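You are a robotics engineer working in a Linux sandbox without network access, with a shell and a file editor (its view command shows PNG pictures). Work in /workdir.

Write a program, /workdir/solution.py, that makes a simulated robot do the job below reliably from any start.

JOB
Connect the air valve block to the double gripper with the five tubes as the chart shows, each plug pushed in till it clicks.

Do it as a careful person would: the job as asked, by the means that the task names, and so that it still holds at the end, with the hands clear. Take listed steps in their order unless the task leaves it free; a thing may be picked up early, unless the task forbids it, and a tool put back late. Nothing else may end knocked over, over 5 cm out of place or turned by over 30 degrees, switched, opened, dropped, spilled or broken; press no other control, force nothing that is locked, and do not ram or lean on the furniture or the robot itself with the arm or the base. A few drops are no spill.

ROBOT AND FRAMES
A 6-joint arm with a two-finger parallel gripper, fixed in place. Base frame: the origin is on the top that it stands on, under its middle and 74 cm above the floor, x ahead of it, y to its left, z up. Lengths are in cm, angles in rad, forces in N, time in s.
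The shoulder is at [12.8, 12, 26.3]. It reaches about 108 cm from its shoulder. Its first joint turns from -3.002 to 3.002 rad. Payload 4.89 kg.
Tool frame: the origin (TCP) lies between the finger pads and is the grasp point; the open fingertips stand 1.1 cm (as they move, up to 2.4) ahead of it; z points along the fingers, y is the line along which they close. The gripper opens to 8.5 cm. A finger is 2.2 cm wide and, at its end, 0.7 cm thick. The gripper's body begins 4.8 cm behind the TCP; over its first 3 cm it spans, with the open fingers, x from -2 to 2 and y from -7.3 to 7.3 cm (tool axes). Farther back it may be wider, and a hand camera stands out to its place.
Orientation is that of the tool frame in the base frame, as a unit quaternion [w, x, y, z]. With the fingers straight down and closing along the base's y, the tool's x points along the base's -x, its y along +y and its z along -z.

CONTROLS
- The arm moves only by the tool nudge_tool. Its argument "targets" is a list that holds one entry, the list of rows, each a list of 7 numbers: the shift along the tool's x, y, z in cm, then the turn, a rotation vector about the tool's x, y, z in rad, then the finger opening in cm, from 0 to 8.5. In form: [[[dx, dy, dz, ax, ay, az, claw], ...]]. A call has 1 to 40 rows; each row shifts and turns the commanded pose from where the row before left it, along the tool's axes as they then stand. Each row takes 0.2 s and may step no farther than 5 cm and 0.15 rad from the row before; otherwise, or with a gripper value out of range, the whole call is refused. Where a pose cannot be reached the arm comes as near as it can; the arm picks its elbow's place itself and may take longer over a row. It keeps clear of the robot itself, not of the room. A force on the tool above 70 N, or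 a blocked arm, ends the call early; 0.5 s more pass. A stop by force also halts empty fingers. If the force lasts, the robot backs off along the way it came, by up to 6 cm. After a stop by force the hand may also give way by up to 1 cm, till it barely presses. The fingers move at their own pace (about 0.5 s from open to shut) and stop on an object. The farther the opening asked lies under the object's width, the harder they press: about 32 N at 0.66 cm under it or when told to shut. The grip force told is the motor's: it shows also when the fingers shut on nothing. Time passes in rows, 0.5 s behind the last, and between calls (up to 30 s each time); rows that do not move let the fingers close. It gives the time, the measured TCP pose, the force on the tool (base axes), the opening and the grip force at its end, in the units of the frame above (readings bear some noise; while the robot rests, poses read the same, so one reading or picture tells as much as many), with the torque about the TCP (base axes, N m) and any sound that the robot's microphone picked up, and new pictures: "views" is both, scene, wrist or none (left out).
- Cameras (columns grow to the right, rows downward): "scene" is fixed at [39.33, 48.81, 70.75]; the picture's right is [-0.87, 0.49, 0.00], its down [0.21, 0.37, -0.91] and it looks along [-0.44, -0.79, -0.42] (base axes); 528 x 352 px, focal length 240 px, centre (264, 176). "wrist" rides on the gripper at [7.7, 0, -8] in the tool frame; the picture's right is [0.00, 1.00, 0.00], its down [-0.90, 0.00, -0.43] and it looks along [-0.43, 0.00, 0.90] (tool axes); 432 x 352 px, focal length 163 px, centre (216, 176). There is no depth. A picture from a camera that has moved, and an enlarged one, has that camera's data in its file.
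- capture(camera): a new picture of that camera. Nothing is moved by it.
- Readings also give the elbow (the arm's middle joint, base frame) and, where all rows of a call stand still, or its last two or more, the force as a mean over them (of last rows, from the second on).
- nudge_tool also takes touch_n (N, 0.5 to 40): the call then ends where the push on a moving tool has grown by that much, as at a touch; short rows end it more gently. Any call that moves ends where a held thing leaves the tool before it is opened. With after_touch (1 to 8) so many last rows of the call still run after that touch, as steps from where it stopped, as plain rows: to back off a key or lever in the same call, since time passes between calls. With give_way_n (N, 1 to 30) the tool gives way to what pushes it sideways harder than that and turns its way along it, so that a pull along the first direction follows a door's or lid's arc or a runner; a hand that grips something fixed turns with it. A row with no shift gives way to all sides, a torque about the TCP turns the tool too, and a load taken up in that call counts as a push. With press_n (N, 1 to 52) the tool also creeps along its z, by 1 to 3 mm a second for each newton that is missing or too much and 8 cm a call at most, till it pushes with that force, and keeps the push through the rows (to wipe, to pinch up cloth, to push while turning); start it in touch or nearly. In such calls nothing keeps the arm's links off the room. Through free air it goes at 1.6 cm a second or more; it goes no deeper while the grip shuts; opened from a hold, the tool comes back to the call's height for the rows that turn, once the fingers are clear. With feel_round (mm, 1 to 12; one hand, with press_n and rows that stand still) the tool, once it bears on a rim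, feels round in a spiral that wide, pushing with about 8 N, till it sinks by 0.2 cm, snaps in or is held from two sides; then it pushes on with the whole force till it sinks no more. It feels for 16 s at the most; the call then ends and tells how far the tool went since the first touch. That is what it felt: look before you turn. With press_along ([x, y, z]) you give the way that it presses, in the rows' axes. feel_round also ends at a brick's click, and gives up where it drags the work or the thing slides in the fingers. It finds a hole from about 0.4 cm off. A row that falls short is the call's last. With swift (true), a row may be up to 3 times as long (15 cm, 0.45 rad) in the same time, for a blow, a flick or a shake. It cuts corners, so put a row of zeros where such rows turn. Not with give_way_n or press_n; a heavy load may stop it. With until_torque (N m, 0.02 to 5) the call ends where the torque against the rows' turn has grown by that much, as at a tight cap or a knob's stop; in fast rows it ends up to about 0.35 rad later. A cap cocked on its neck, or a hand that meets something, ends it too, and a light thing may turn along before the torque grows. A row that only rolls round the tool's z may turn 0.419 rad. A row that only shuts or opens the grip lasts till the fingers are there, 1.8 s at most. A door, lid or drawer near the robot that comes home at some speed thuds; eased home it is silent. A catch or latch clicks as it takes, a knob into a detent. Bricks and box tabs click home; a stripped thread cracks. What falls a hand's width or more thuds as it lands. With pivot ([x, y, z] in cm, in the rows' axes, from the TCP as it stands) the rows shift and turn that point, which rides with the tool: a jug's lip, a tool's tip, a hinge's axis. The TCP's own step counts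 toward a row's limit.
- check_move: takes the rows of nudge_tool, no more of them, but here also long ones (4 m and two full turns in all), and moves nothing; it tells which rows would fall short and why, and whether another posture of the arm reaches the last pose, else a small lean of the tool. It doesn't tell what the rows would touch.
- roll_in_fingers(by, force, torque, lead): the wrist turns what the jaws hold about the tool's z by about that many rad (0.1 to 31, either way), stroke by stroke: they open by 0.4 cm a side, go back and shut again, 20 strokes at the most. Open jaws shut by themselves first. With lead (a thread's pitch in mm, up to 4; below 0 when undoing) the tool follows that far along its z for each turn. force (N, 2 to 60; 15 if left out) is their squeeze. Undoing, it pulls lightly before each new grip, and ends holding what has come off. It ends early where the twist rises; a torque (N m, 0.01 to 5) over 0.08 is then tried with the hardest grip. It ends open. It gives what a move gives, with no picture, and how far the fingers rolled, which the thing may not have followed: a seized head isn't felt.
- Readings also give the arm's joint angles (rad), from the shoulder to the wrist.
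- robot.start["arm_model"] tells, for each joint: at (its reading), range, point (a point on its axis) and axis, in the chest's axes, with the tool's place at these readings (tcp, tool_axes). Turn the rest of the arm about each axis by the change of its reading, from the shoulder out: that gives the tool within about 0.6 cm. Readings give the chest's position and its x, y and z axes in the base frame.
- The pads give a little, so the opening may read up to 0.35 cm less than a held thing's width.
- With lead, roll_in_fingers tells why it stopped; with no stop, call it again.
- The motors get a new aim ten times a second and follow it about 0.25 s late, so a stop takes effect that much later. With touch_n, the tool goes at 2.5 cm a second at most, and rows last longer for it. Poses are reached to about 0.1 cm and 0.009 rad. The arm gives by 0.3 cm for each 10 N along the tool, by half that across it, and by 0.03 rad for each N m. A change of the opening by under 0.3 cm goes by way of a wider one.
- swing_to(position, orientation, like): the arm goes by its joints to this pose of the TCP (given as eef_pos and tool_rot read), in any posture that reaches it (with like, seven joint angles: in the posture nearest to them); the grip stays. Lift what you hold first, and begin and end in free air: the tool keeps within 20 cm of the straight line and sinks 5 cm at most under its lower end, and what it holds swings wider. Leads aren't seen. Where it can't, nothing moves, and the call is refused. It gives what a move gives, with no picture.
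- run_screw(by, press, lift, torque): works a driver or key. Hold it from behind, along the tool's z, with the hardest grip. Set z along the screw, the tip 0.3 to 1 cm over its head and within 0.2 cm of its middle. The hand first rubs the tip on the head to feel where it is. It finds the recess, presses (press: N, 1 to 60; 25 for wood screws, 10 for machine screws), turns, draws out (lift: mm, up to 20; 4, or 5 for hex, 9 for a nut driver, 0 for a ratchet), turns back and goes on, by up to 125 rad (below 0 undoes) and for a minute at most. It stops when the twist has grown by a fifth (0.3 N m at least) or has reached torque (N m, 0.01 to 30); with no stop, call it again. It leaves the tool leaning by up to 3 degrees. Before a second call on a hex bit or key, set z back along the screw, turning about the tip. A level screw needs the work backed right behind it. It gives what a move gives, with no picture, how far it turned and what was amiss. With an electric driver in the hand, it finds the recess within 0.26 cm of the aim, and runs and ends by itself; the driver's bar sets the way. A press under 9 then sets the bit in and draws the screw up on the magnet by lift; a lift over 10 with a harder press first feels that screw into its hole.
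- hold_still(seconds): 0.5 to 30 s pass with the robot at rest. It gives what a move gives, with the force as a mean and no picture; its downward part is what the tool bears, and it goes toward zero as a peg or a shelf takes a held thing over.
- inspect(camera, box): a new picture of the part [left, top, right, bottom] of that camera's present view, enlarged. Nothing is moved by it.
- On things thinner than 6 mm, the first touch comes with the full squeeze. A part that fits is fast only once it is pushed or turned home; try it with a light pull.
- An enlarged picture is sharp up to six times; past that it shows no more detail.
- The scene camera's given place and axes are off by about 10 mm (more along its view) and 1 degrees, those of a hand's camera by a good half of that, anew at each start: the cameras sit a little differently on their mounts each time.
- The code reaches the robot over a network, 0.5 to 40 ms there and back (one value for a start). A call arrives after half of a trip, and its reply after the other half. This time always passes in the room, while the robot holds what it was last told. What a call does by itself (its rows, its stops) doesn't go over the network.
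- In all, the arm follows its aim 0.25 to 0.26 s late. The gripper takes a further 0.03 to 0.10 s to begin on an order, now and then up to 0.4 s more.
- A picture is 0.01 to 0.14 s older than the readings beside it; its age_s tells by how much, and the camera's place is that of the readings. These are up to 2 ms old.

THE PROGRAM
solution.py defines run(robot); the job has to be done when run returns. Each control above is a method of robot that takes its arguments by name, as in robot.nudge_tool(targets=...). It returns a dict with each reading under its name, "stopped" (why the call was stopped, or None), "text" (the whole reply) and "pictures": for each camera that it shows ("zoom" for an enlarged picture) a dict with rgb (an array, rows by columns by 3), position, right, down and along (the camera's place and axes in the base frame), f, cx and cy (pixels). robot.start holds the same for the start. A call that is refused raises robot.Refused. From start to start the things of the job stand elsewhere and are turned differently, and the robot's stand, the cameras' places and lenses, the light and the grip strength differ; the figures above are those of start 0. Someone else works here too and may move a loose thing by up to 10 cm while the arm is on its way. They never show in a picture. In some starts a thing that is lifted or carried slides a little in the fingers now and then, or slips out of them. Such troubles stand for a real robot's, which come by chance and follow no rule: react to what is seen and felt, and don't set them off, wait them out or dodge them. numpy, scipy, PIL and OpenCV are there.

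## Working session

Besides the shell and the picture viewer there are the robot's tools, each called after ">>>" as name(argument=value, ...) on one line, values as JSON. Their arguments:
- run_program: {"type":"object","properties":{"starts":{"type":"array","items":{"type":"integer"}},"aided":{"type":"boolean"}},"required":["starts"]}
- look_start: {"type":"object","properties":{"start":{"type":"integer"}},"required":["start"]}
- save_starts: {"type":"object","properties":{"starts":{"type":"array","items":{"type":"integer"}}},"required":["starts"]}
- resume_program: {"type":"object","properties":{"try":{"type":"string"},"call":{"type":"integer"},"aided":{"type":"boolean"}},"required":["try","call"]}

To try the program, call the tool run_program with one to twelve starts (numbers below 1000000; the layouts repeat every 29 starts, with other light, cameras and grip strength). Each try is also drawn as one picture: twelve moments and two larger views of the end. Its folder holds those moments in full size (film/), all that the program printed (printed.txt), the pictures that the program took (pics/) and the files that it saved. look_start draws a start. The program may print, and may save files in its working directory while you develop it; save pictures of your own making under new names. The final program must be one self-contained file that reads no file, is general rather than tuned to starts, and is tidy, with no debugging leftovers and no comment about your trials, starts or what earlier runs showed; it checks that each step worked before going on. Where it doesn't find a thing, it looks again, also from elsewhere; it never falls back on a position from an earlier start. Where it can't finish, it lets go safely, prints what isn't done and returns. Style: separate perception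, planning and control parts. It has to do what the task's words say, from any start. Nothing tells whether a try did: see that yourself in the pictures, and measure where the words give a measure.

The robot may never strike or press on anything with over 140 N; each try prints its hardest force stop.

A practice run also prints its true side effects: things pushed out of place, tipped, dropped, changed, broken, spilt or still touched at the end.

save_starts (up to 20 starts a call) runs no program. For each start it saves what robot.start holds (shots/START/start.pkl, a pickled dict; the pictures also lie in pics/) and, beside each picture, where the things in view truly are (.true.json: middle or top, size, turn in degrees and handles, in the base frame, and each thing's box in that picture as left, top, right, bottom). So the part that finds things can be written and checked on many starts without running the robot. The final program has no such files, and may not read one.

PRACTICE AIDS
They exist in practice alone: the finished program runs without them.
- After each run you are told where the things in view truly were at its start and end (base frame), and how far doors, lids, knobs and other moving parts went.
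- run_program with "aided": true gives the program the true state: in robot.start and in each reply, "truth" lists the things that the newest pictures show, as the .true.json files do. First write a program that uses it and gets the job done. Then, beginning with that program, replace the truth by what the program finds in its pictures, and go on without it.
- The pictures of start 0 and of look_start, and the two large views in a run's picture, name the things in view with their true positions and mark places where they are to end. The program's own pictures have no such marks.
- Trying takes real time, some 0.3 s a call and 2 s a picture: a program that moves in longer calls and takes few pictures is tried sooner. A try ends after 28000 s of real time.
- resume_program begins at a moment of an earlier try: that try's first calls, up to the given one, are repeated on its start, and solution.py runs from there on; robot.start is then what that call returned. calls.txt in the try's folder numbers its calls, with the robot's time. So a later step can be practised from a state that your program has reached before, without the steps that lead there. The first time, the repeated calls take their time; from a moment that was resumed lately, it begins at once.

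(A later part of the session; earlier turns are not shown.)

View /workdir/dev/o.png

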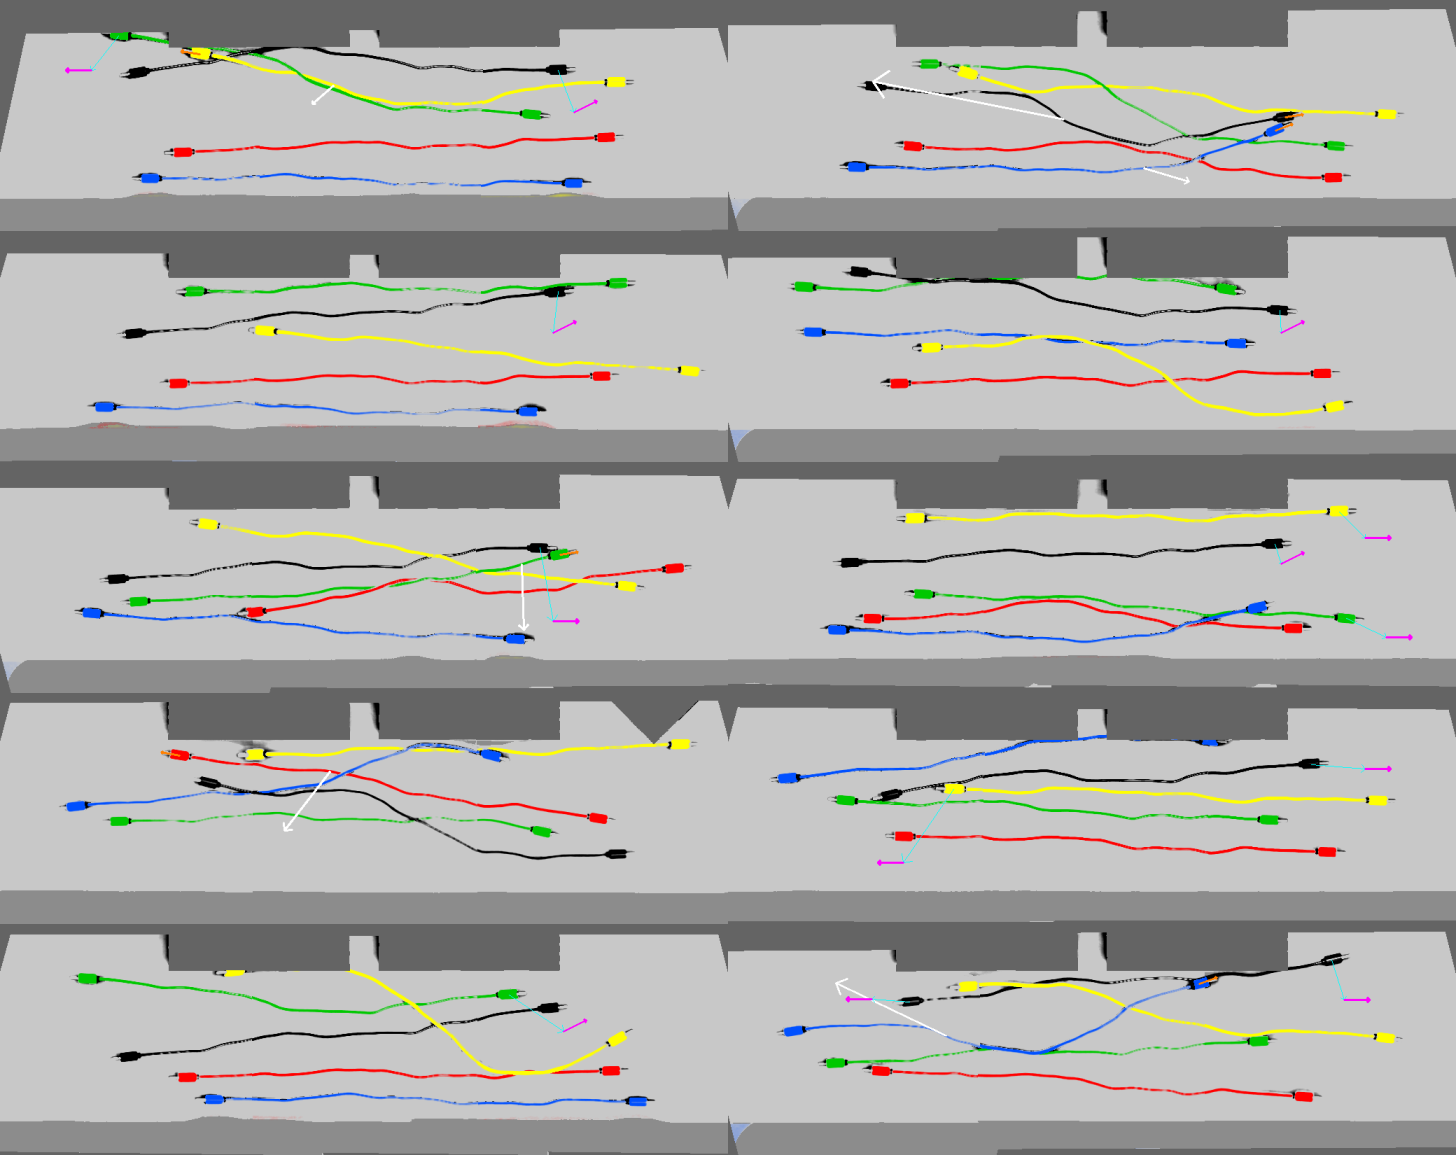

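```bash
cd /workdir && ls -la . src dev data | head -120 && wc -l src/*.py && cat dev/mk.sh
```

```text
.:
total 92
drwxr-xr-x 10 agent agent  4096 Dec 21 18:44 .
drwxr-xr-x 22 root  root   4096 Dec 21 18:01 ..
drwxr-xr-x  2 agent agent  4096 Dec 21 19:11 __pycache__
drwxr-xr-x  2 agent agent  4096 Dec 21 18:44 data
drwxr-xr-x  2 agent agent  4096 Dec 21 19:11 dev
drwxr-xr-x  2 agent agent  4096 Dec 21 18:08 pics
drwxr-xr-x 33 agent agent  4096 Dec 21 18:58 runs
drwxr-xr-x 22 agent agent  4096 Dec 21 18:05 shots
-rw-r--r--  1 agent agent 52776 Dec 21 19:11 solution.py
drwxr-xr-x  2 agent agent  4096 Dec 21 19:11 src
drwxr-xr-x  3 agent agent  4096 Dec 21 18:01 start0

data:
total 157660
drwxr-xr-x  2 agent agent    4096 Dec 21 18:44 .
drwxr-xr-x 10 agent agent    4096 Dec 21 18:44 ..
-rw-r--r--  1 agent agent 7259747 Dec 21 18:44 0.pkl
-rw-r--r--  1 agent agent 7819184 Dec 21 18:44 1.pkl
-rw-r--r--  1 agent agent 7817497 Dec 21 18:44 10.pkl
-rw-r--r--  1 agent agent 8376548 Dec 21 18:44 11.pkl
-rw-r--r--  1 agent agent 7818454 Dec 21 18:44 12.pkl
-rw-r--r--  1 agent agent 7818996 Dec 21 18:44 13.pkl
-rw-r--r--  1 agent agent 8934725 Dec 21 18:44 14.pkl
-rw-r--r--  1 agent agent 6701769 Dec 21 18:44 15.pkl
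-rw-r--r--  1 agent agent 7261077 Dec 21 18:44 16.pkl
-rw-r--r--  1 agent agent 9492664 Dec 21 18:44 17.pkl
-rw-r--r--  1 agent agent 8376932 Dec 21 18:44 18.pkl
-rw-r--r--  1 agent agent 8376934 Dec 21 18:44 19.pkl
-rw-r--r--  1 agent agent 8376709 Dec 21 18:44 2.pkl
-rw-r--r--  1 agent agent 8376836 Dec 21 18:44 3.pkl
-rw-r--r--  1 agent agent 7818229 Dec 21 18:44 4.pkl
-rw-r--r--  1 agent agent 7819184 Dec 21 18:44 5.pkl
-rw-r--r--  1 agent agent 8934915 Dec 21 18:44 6.pkl
-rw-r--r--  1 agent agent 8376160 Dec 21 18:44 7.pkl
-rw-r--r--  1 agent agent 8376980 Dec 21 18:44 8.pkl
-rw-r--r--  1 agent agent 7261130 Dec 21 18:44 9.pkl

dev:
total 444
drwxr-xr-x  2 agent agent   4096 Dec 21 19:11 .
drwxr-xr-x 10 agent agent   4096 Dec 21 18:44 ..
-rw-r--r--  1 agent agent   2193 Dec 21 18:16 base.py
-rw-r--r--  1 agent agent    432 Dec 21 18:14 cal0.npy
-rw-r--r--  1 agent agent   2960 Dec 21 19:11 common.py
-rw-r--r--  1 agent agent   2422 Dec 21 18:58 h1.py
-rw-r--r--  1 agent agent   5023 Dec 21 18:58 hook_base.py
-rw-r--r--  1 agent agent   3134 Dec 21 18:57 hook_collect.py
-rw-r--r--  1 agent agent   5529 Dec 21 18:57 hook_x.py
-rw-r--r--  1 agent agent  52776 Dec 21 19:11 lib.py
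-rwxr-xr-x  1 agent agent    117 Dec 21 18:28 mk.sh
-rw-r--r--  1 agent agent 277432 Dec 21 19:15 o.png
-rw-r--r--  1 agent agent    655 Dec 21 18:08 sheet.py
-rw-r--r--  1 agent agent   1924 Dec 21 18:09 t1.py
-rw-r--r--  1 agent agent    491 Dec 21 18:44 t10.py
-rw-r--r--  1 agent agent    976 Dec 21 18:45 t11.py
-rw-r--r--  1 agent agent   1374 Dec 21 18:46 t12.py
-rw-r--r--  1 agent agent    984 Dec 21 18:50 t13.py
-rw-r--r--  1 agent agent   1062 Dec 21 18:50 t14.py
-rw-r--r--  1 agent agent    664 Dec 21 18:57 t15.py
-rw-r--r--  1 agent agent    535 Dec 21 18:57 t16.py
-rw-r--r--  1 agent agent   1135 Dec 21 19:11 t17.py
-rw-r--r--  1 agent agent   2894 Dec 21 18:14 t2.py
-rw-r--r--  1 agent agent   1303 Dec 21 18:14 t3.py
-rw-r--r--  1 agent agent    969 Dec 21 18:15 t4.py
-rw-r--r--  1 agent agent   1413 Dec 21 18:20 t5.py
-rw-r--r--  1 agent agent   1444 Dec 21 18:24 t6.py
-rw-r--r--  1 agent agent    899 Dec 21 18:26 t7.py
-rw-r--r--  1 agent agent   1271 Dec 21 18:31 t8.py
-rw-r--r--  1 agent agent    777 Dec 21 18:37 t9.py

src:
total 76
drwxr-xr-x  2 agent agent  4096 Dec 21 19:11 .
drwxr-xr-x 10 agent agent  4096 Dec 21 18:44 ..
-rw-r--r--  1 agent agent  3623 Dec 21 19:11 a_head.py
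-rw-r--r--  1 agent agent  8490 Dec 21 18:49 b1_view.py
-rw-r--r--  1 agent agent 11231 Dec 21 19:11 b2_survey.py
-rw-r--r--  1 agent agent  4763 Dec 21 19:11 c_kin.py
-rw-r--r--  1 agent agent  6041 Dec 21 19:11 d_cell.py
-rw-r--r--  1 agent agent 14126 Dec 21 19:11 e_plan.py
-rw-r--r--  1 agent agent  4502 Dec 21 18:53 f_arm.py
  120 src/a_head.py
  176 src/b1_view.py
  194 src/b2_survey.py
   82 src/c_kin.py
  107 src/d_cell.py
  249 src/e_plan.py
   89 src/f_arm.py
 1017 total
#!/bin/sh
cd /workdir; cat src/*.py > dev/lib.py; cat dev/lib.py $1 > solution.py; python3 -m py_compile solution.py
```

```bash
cd /workdir && cat src/a_head.py src/b1_view.py
```

```text
"""Connects the valve block to the double gripper with five tubes, as the chart shows.

Lengths are in cm, angles in rad, forces in N.  A pose of the hand is the vector
(x, y, z, yaw, lean, roll); with all three angles at zero the fingers point straight down.
"""
import itertools
from dataclasses import dataclass, field

import cv2
import numpy as np
from scipy import ndimage
from scipy.optimize import least_squares, linear_sum_assignment
from scipy.spatial.transform import Rotation

COLOURS = ("red", "green", "blue", "yellow", "black")
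UP = np.array([0.0, 0.0, 1.0])

# The parts.  Places on a plug are measured from the middle of its body, towards the stem.
BODY_RADIUS, BODY_HALF = 0.67, 1.2
STEM_RADIUS, STEM_TIP = 0.3, 2.6
COLLAR_RADIUS, COLLAR_END = 0.4, -1.7
TUBE_RADIUS, TUBE_LENGTH = 0.2, 58.0
PORT_PITCH, PORT_HEIGHT, RING_RADIUS = 4.2, 4.75, 0.93
BLOCK_HALF, BLOCK_DEPTH, BLOCK_HEIGHT = 10.7, 6.2, 8.2

# The hand.
FINGER_HALF, FINGER_THICK = 1.1, 0.75
WIDE_OPEN, PINCH_OPENING = 8.5, 2.0


class Failure(Exception):
    """A step did not work."""


# ----------------------------------------------------------------------------- geometry

def unit(vector):
    return np.asarray(vector, float) / np.linalg.norm(vector)


def heading(angle):
    return np.array([np.cos(angle), np.sin(angle), 0.0])


def bearing(vector):
    return float(np.arctan2(vector[1], vector[0]))


def wrap(angle):
    return (angle + np.pi) % (2 * np.pi) - np.pi


def tool_axes(pose):
    """The tool's axes, as columns, for one pose or an array of poses."""
    pose = np.asarray(pose, float)
    angles = np.stack([pose[..., 3], pose[..., 5], pose[..., 4] + np.pi], -1)
    return Rotation.from_euler("ZXY", angles).as_matrix()


def pose_of(position, axes):
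    yaw, roll, lean = Rotation.from_matrix(axes).as_euler("ZXY")
    return np.array([*position, yaw, wrap(lean - np.pi), roll])


def pose_placing(point_in_tool, place, yaw, lean=0.0, roll=0.0):
    """The pose with these angles that brings a point of the tool to a place."""
    pose = np.array([0, 0, 0, yaw, lean, roll], float)
    pose[:3] = place - tool_axes(pose) @ point_in_tool
    return pose


def shifted(pose, offset):
    return np.r_[pose[:3] + offset, pose[3:]]


def interpolate(start, end, step, turn):
    """Poses from just after start up to end, in even steps of at most this size."""
    change = end - start
    count = max(np.linalg.norm(change[:3]) / step, np.abs(change[3:]).sum() / turn)
    count = max(1, int(np.ceil(count)))
    return start + np.outer(np.arange(1, count + 1) / count, change)


def tip_reach(opening):
    """How far the fingertips stand ahead of the TCP at this opening."""
    return 2.42 - 0.025 * max(opening - 1.2, 0.0) ** 2


@dataclass
class Frame:
    """A level frame: 'out' points away from the ports, 'along' to the right when facing them."""
    origin: np.ndarray
    angle: float

    @property
    def out(self):
        return heading(self.angle)

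    @property
    def along(self):
        return heading(self.angle + np.pi / 2)

    @property
    def axes(self):
        return np.column_stack([self.out, self.along, UP])

    def point(self, out, along, height):
        return self.origin + np.stack(np.broadcast_arrays(out, along, height), -1) @ self.axes.T

    def local(self, points):
        return (points - self.origin) @ self.axes


@dataclass
class Block(Frame):
    """A block with five ports; the origin lies on the table under the middle port."""
    port_height: float = PORT_HEIGHT

    def ports(self):
        return self.point(0.0, PORT_PITCH * np.arange(-2, 3), self.port_height)


# ----------------------------------------------------------------------------- perception

class View:
    """A picture with its camera.  'mount' corrects the stated place and turn of the camera."""

    def __init__(self, picture, mount=None):
        self.picture = picture
        self.rgb = picture["rgb"]
        self.focal, self.centre = picture["f"], np.array([picture["cx"], picture["cy"]])
        self.size = np.array(self.rgb.shape[1::-1])
        self.eye = np.array(picture["position"], float)
        self.axes = np.column_stack([picture["right"], picture["down"], picture["along"]])
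        if mount is not None:
            self.eye = self.eye + self.axes @ mount[:3]
            self.axes = self.axes @ Rotation.from_rotvec(mount[3:]).as_matrix()

    def pixel(self, points):
        local = (points - self.eye) @ self.axes
        return local[..., :2] / np.maximum(local[..., 2:], 1e-3) * self.focal + self.centre

    def sees(self, points, margin=1.0):
        pixel = self.pixel(points)
        return ((pixel > margin) & (pixel < self.size - margin)).all(-1)

    def ray(self, pixel):
        flat = (np.asarray(pixel, float) - self.centre) / self.focal
        return np.concatenate([flat, np.ones_like(flat[..., :1])], -1) @ self.axes.T

    def on_level(self, pixel, height):
        """Where the pixels' rays meet a level plane; very far away for rays that miss it."""
        ray = self.ray(pixel)
        return self.eye + ray * ((height - self.eye[2]) / np.minimum(ray[..., 2:], -1e-3))

    def read(self, pixels, image=None):
        """The picture, or an image of its size, at a two-dimensional array of pixels."""
        pixels = np.clip(pixels - 0.5, -5, 5000).astype(np.float32)
        image = self.rgb.astype(np.float32) if image is None else image
        return cv2.remap(image, pixels[..., 0], pixels[..., 1], cv2.INTER_LINEAR, borderMode=cv2.BORDER_REPLICATE)

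    def sample(self, points, image=None):
        return self.read(self.pixel(points), image)

    def unhidden(self, boxes):
        """An image that is 1 where neither the fingers nor one of these boxes are in the way."""
        image = np.ones(self.rgb.shape[:2], np.float32)
        image[max(0, int(self.centre[1] + 0.08 * self.focal)):] = 0
        for frame, low, high in boxes:
            corners = frame.point(*np.array(list(itertools.product(*zip(low, high)))).T)
            cv2.fillConvexPoly(image, cv2.convexHull(np.clip(self.pixel(corners), -9000, 9000).astype(np.int32)), 0)
        return image


def log_colour(rgb):
    return np.log(np.maximum(rgb, 0).astype(np.float32) + 8)


def blueness(logs):
    return logs[..., 2] - logs[..., 0]


def peaks(score, threshold, spacing):
    """Rows and columns of the local maxima above a threshold, best first."""
    found = np.argwhere((score > threshold) & (score == ndimage.maximum_filter(score, spacing)))
    return found[np.argsort(-score[tuple(found.T)])]


def ring_score(rgb, scale, stretch=1.0, shear=0.0):
    """How much each place of a straightened picture looks like a port: a blue ring round a dark hole."""
    logs = log_colour(rgb)
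    blue, bright = blueness(logs), logs.mean(2)
    half = int(1.6 * scale * max(stretch, 1 + abs(shear)))
    rows, columns = np.mgrid[-half:half + 1, -half:half + 1] / scale
    rows = rows / stretch
    columns = columns + shear * rows
    radius, quarter = np.hypot(rows, columns), np.round(np.arctan2(rows, columns) / (np.pi / 2)) % 4

    def band(image, inner, outer, part=True):
        kernel = ((radius >= inner) & (radius < outer) & part).astype(np.float32)
        return cv2.filter2D(image, -1, kernel / kernel.sum())

    ring = np.min([band(blue, 0.8, 1.05, quarter == side) for side in range(4)], axis=0)
    ring -= np.maximum(band(blue, 1.25, 1.55), band(blue, 0.35, 0.6))
    hole = np.min([band(bright, 0.42, 0.68, quarter % 2 == side) for side in range(2)], axis=0) - band(bright, 0, 0.26)
    return np.minimum(ring / 0.1, hole / 0.2)


def find_rings(view, frame):
    """Places of port rings in a view from the front, near a guessed frame."""
    scale = 8
    out, along = np.meshgrid(np.arange(-18, 18, 1 / scale), np.arange(-48, 48, 1 / scale), indexing="ij")
    grid = frame.point(out, along, PORT_HEIGHT)
    rgb = view.sample(grid)
    score = np.max([ring_score(rgb, scale, stretch, shear)
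                    for stretch in (0.7, 1.0, 1.4) for shear in (-0.4, 0.0, 0.4)], axis=0)
    score[~view.sees(grid, 6)] = 0
    found = tuple(peaks(score, 0.6, 15)[:20].T)
    return grid[found]


def rows_of_ports(view, frame):
    """Rows of five evenly spaced rings in a view from the front, each from left to right."""
    rings, rows = find_rings(view, frame), []
    for first, last in itertools.permutations(rings, 2):
        row = first + np.outer(np.linspace(0, 1, 5), last - first)
        spaced = abs(np.linalg.norm(last - first) / (4 * PORT_PITCH) - 1) < 0.18
        if spaced and np.cross(last - first, UP) @ (view.eye - first) > 0:
            apart = np.linalg.norm(row[:, None] - rings, axis=2)
            if apart.min(1).max() < 0.5 and all(np.linalg.norm(row[2] - other[2]) > BLOCK_HALF for other in rows):
                rows.append(rings[apart.argmin(1)])
    return rows


def block_at(row):
    return Block(row.mean(0) * [1, 1, 0], bearing(np.cross(row[-1] - row[0], UP)))


def find_hole(view, block, port, search):
    """The pixel of a port's dark hole, looked for within 'search' of its expected place; None if unseen."""
    scale = 24
    span = np.arange(-(search + 1.6) * scale, (search + 1.6) * scale + 1) / scale
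    grid = port + span[None, :, None] * block.along + span[:, None, None] * UP
    if not view.sees(port, 12):
        return None
    rgb = view.sample(grid)
    bright = log_colour(rgb).mean(2)
    score = ring_score(rgb, scale) * (np.hypot(*np.meshgrid(span, span)) < search)
    row, column = np.unravel_index(score.argmax(), score.shape)
    if score[row, column] < 1.0:
        return None
    middle = np.array([row, column], float)
    index = np.indices(score.shape).transpose(1, 2, 0)
    for _ in range(3):
        distance = np.linalg.norm(index - middle, axis=2) / scale
        dark, light = np.median(bright[distance < 0.2]), np.median(bright[(distance > 0.45) & (distance < 0.65)])
        weight = np.clip((light - bright) / max(light - dark, 0.05) * 2 - 0.5, 0, 1) * (distance < 0.55)
        middle = np.tensordot(weight, index, 2) / max(weight.sum(), 1e-6)
    height, side = span[0] + middle / scale
    return view.pixel(port + side * block.along + height * UP)


def adjust(pictures, blocks):
    """Fits the camera's mount and the blocks' places to the holes in all pictures.

    Returns the blocks, the mount, and for each picture how far (cm) its holes lie from the fit."""
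    def unpack(x):
        return [Block(np.array([*x[7 + 3 * i:9 + 3 * i], 0.0]), x[9 + 3 * i], x[6]) for i in range(len(blocks))], x[:6]

    def misfits(x):
        fitted, mount = unpack(x)
        ports = np.concatenate([block.ports() for block in fitted])
        for picture, holes in zip(pictures, sightings):
            view = View(picture, mount)
            yield np.ravel([(view.pixel(ports[n]) - pixel) * np.linalg.norm(ports[n] - view.eye) / view.focal
                            for n, pixel in holes.items() if pixel is not None])

    def cost(x, noise):
        return np.r_[np.concatenate(list(misfits(x))) / noise, x[:3] / 1.0, x[3:6] / 0.015, (x[6] - PORT_HEIGHT) / 0.05]

    def rough_sighting(view):
        return {5 * i + n: pixel for row in rows_of_ports(view, blocks[0]) for i, block in enumerate(blocks)
                if np.linalg.norm(row[2, :2] - block.origin[:2]) < 7 for n, pixel in enumerate(view.pixel(row))}

    def fine_sighting(view, fitted):
        return {5 * i + n: find_hole(view, block, port, 0.6) for i, block in enumerate(fitted)
                for n, port in enumerate(block.ports())}

    x = np.r_[np.zeros(6), PORT_HEIGHT, np.ravel([[*block.origin[:2], block.angle] for block in blocks])]
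    sightings = [rough_sighting(View(picture)) for picture in pictures]
    for noise in (0.15, 0.03):
        x = least_squares(cost, x, loss="soft_l1", f_scale=2, args=(noise,)).x
        fitted, mount = unpack(x)
        sightings = [fine_sighting(View(picture, mount), fitted) for picture in pictures]
    x = least_squares(cost, x, loss="soft_l1", f_scale=2, args=(0.012,)).x
    return *unpack(x), [np.abs(errors) for errors in misfits(x)]
```

```bash
cd /workdir && cat src/b2_survey.py
```

```text
# How each colour stands out from the table: log ratios red/green and green/blue, and log brightness.
CONTRASTS = {"red": (0.8, -0.12, -0.16), "green": (-1.2, 0.35, -0.44), "blue": (-1.35, -0.59, -0.3),
             "yellow": (0.12, 0.73, 0.1), "black": (-0.5, -0.2, -0.75)}


def tints(logs):
    return np.stack([logs[..., 0] - logs[..., 1], logs[..., 1] - logs[..., 2], logs.mean(-1)], -1)


def colour_shares(contrast):
    """For each tube colour, how fully (0 to 1) a contrast against the table shows it."""
    weights = np.array([1.0, 1.4, 0.7], np.float32)
    patterns = np.array([CONTRASTS[colour] for colour in COLOURS], np.float32) * weights
    lengths = np.linalg.norm(patterns, axis=1)
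    reach = (contrast * weights) @ (patterns.T / lengths)
    shares = np.clip((reach / lengths - 0.3) / 0.35, 0, 1) * (reach == reach.max(-1, keepdims=True))
    return {colour: shares[..., n] for n, colour in enumerate(COLOURS)}


@dataclass
class Plug:
    """The middle of a plug's body and the direction of its stem."""
    colour: str
    centre: np.ndarray
    axis: np.ndarray

    @property
    def tip(self):
        return self.centre + STEM_TIP * self.axis

    @property
    def across(self):
        return unit(np.cross(UP, self.axis))

    def footprint(self):
        """Points that cover the plug, seen from above."""
        return np.array([self.centre + ahead * self.axis + side * (BODY_RADIUS if abs(ahead) < BODY_HALF else STEM_RADIUS) * self.across
                         for ahead in np.arange(COLLAR_END, STEM_TIP, 0.15) for side in np.linspace(-1, 1, 7)])

    def in_tool(self, pose):
        axes = tool_axes(pose)
        return Plug(self.colour, (self.centre - pose[:3]) @ axes, self.axis @ axes)

    def in_base(self, pose):
        axes = tool_axes(pose)
        return Plug(self.colour, pose[:3] + axes @ self.centre, axes @ self.axis)


class Survey:
    """A map of a part of the table, made from views from above: where each colour lies, and what is bare."""

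    def __init__(self, views, frame, outs, alongs, hiding, scale=10, level=0.4):
        self.frame, self.scale, self.corner = frame, scale, np.array([outs[0], alongs[0]])
        self.grid = frame.point(*np.meshgrid(np.arange(*outs, 1 / scale), np.arange(*alongs, 1 / scale), indexing="ij"), level)
        shape = self.grid.shape[:2]
        contrast, self.table = np.zeros((*shape, 3), np.float32), np.zeros(shape, bool)
        self.eyes, nearest = np.zeros((*shape, 3)), np.full(shape, np.inf)
        for view in views:
            shown = view.sees(self.grid) & (view.sample(self.grid, view.unhidden(hiding)) > 0.99)
            if shown.mean() < 0.02:
                continue
            rgb = view.sample(self.grid)
            usual = np.median(rgb[shown], axis=0)
            rgb[~shown] = usual
            ground = tints(log_colour(cv2.medianBlur(rgb.astype(np.uint8), 6 * scale + 1)))
            distance = np.where(shown, np.linalg.norm(self.grid - view.eye, axis=2), np.inf)
            distance += 20 / (1 + ndimage.distance_transform_edt(shown) / scale) ** 2
            better = distance < nearest
            contrast[better] = (tints(log_colour(rgb)) - ground)[better]
            self.table[better] = (ground - tints(log_colour(usual)))[better][:, 1] > -0.1
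            self.eyes[better], nearest[better] = view.eye, distance[better]
        self.seen = np.isfinite(nearest)
        self.contrast = contrast
        self.shares = colour_shares(contrast)

    def cells(self, points):
        """Row and column for each point, kept within the map."""
        index = np.round((self.frame.local(points)[..., :2] - self.corner) * self.scale).astype(int)
        return tuple(np.moveaxis(np.clip(index, 0, np.array(self.seen.shape) - 1), -1, 0))

    def mean_in(self, image, places, angles, low, high, half_width):
        """Means of a map's image over rectangles that reach from 'low' to 'high' ahead of these cells."""
        ahead, aside = (v.ravel() for v in np.meshgrid(np.linspace(low, high, 7), np.linspace(-half_width, half_width, 5)))
        cosine, sine = np.cos(angles)[:, None] * self.scale, np.sin(angles)[:, None] * self.scale
        rows, columns = places[:, :1] + ahead * cosine - aside * sine, places[:, 1:] + ahead * sine + aside * cosine
        return cv2.remap(image, columns.astype(np.float32), rows.astype(np.float32), cv2.INTER_LINEAR).mean(1)

    def plugs(self, colour):
        """The plugs of a colour that lie on the table, the most distinct first."""
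        share, found = self.shares[colour], []
        dark = np.clip(-self.contrast[..., 2] / 0.7, 0, 1)
        metal = np.clip(-self.contrast[..., 1] / 0.15, 0, 1) * np.clip(1.2 - dark, 0, 1)
        steps = np.linspace(-0.6, 0.6, 9) * self.scale
        trials = np.array(list(itertools.product(steps, steps, np.arange(0, 2 * np.pi, np.pi / 18))))
        for peak in peaks(cv2.GaussianBlur(share, None, 0.45 * self.scale), 0.5, 2 * self.scale + 1)[:12]:
            places, angles = peak + trials[:, :2], trials[:, 2]
            parts = [(1.6, share, -1.05, 1.05, 0.5), (-1.5, share, -1.1, 1.7, 1.0), (-0.3, share, 1.6, 2.4, 0.2),
                     (0.3, metal, 1.6, 2.4, 0.2), (0.2, dark, -1.65, -1.4, 0.25), (0.3, share, -3.6, -1.9, 0.25)]
            score = sum(weight * self.mean_in(image, places, angles, *box) for weight, image, *box in parts)
            best = score.argmax()
            place = self.frame.point(*(self.corner + places[best] / self.scale), self.grid[0, 0, 2])
            eye = self.eyes[tuple(peak)]
            centre = place + (eye - place) * (BODY_RADIUS - place[2]) / (eye[2] - place[2])
            found.append((score[best], Plug(colour, centre, heading(self.frame.angle + angles[best]))))
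        found.sort(key=lambda item: -item[0])
        return [plug for n, (score, plug) in enumerate(found)
                if score > 0.85 and all(np.linalg.norm(plug.centre - other.centre) > 1.3 for _, other in found[:n])]

    def places(self, colours, level=0.5):
        """The points of the map that show one of these colours.  Black must be darker than a shadow."""
        return self.grid[self.mask(colours, level)]

    def mask(self, colours, level):
        return np.any([self.shares[colour] > level + 0.35 * (colour == "black") for colour in colours], axis=0)

    def clearance(self, colours):
        """For each cell, how far it is from these colours and from the end of the bare table."""
        return ndimage.distance_transform_edt(self.table & self.seen & ~self.mask(colours, 0.2)) / self.scale

    def trace(self, colour, start, direction=None):
        """Follows a tube from a point, across short gaps.  Returns points on it, 1 cm apart."""
        place = (self.frame.local(start)[:2] - self.corner) * self.scale
        angle, sweep = (0.0, np.pi) if direction is None else (bearing(direction) - self.frame.angle, 0.6)
        points, missed = [], 0
        while missed < 4 and len(points) < TUBE_LENGTH:
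            turns = np.linspace(-sweep, sweep, 41)
            found = self.mean_in(self.shares[colour], np.tile(place, (41, 1)), angle + turns, 0.6, 2.2 + missed, 0.1)
            best = (found - 0.1 * (turns / sweep) ** 2).argmax()
            missed = missed + 1 if found[best] < 0.12 else 0
            angle, sweep = angle + turns[best], 0.6
            place = place + self.scale * heading(angle)[:2]
            points.append(self.frame.point(*(self.corner + place / self.scale), TUBE_RADIUS))
        return np.array(points[:len(points) - missed])


def plug_outline(eye):
    """Points on a plug's visible outline and the outline's direction there.

    All is in the plug's own axes: the stem's direction, the side that faces the eye, and across."""
    points, tangents = [], []
    parts = (COLLAR_END, -BODY_HALF, COLLAR_RADIUS), (-BODY_HALF, BODY_HALF, BODY_RADIUS), (BODY_HALF, STEM_TIP, STEM_RADIUS)
    for low, high, radius in parts:
        towards = radius ** 2 / eye[1]
        for place, side in itertools.product(np.arange(low + 0.1, high - 0.08, 0.1), (-1, 1)):
            points.append((place, towards, side * np.sqrt(radius ** 2 - towards ** 2)))
            tangents.append((1, 0, 0))
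    for place, radius in (COLLAR_END, 0.33), (-BODY_HALF, 0.6), (BODY_HALF, 0.6), (STEM_TIP, 0.19):
        half = np.pi if place * (eye[0] - place) > 0 else 0.0
        for angle in half + np.arcsin(np.linspace(-0.9, 0.9, int(radius * 30))):
            points.append((place, radius * np.cos(angle), radius * np.sin(angle)))
            tangents.append((0, -np.sin(angle), np.cos(angle)))
    points, tangents = np.array(points), np.array(tangents)
    rays = points[:, None] + (eye - points[:, None]) * np.linspace(0, 3, 30)[:, None] / np.linalg.norm(eye)
    hidden = np.any([(rays[..., 0] > low + 0.03) & (rays[..., 0] < high - 0.03) & (np.hypot(rays[..., 1], rays[..., 2]) < radius - 0.05)
                     for low, high, radius in parts], axis=(0, 2))
    return points[~hidden], tangents[~hidden]


def plug_axes(centres, axes, eye):
    """For each plug the rows: the stem's direction, the side that faces the eye, and across."""
    across = np.cross(axes, eye - centres)
    across /= np.linalg.norm(across, axis=-1, keepdims=True)
    return np.stack([axes, np.cross(across, axes), across], -2)


def fit_plug(view, guess, shifts, turns):
    """Fits a plug's outline to the edges in a view.

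    The plug may lie off the guess by up to each of the 'shifts', and its axis by up to each of the 'turns'.
    Returns the plug and how well (0 to 1) its outline is borne out."""
    moves = np.array([*shifts, *turns])
    shifting = np.arange(len(moves)) < len(shifts)
    pixels_per_cm = view.focal / np.linalg.norm(guess.centre - view.eye)
    random, elite, best = np.random.default_rng(0), np.zeros((1, len(moves))), guess
    for blur, spread in (0.09, 1.0), (0.06, 0.3), (0.04, 0.15), (0.025, 0.07), (0.025, 0.03):
        gap = max(blur * pixels_per_cm, 1.0)
        image = cv2.GaussianBlur(np.sqrt(view.rgb.astype(np.float32)), None, 0.8 * gap)
        points, tangents = plug_outline(plug_axes(best.centre, best.axis, view.eye) @ (view.eye - best.centre))
        noise = random.uniform(-spread, spread, (3000 if spread == 1 else 1200, len(moves)))
        trials = np.concatenate([elite, np.clip(elite[random.integers(len(elite), size=len(noise))] + noise, -1, 1)])
        centres = guess.centre + (trials * shifting) @ moves
        axes = guess.axis + (trials * ~shifting) @ moves
        axes /= np.linalg.norm(axes, axis=1, keepdims=True)
        frames = plug_axes(centres, axes, view.eye)
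        pixels = view.pixel(centres[:, None] + points @ frames)
        run = view.pixel(centres[:, None] + (points + 0.02 * tangents) @ frames) - pixels
        normals = gap * run[..., ::-1] * (1, -1) / (np.linalg.norm(run, axis=2, keepdims=True) + 1e-9)
        step = np.linalg.norm(view.read(pixels + normals, image) - view.read(pixels - normals, image), axis=2)
        support = (step / (step + 1.5)).mean(1)
        order = np.argsort(0.02 * np.linalg.norm(trials, axis=1) - support)[:25]
        elite, best = trials[order], Plug(guess.colour, centres[order[0]], axes[order[0]])
    return best, support[order[0]]
```

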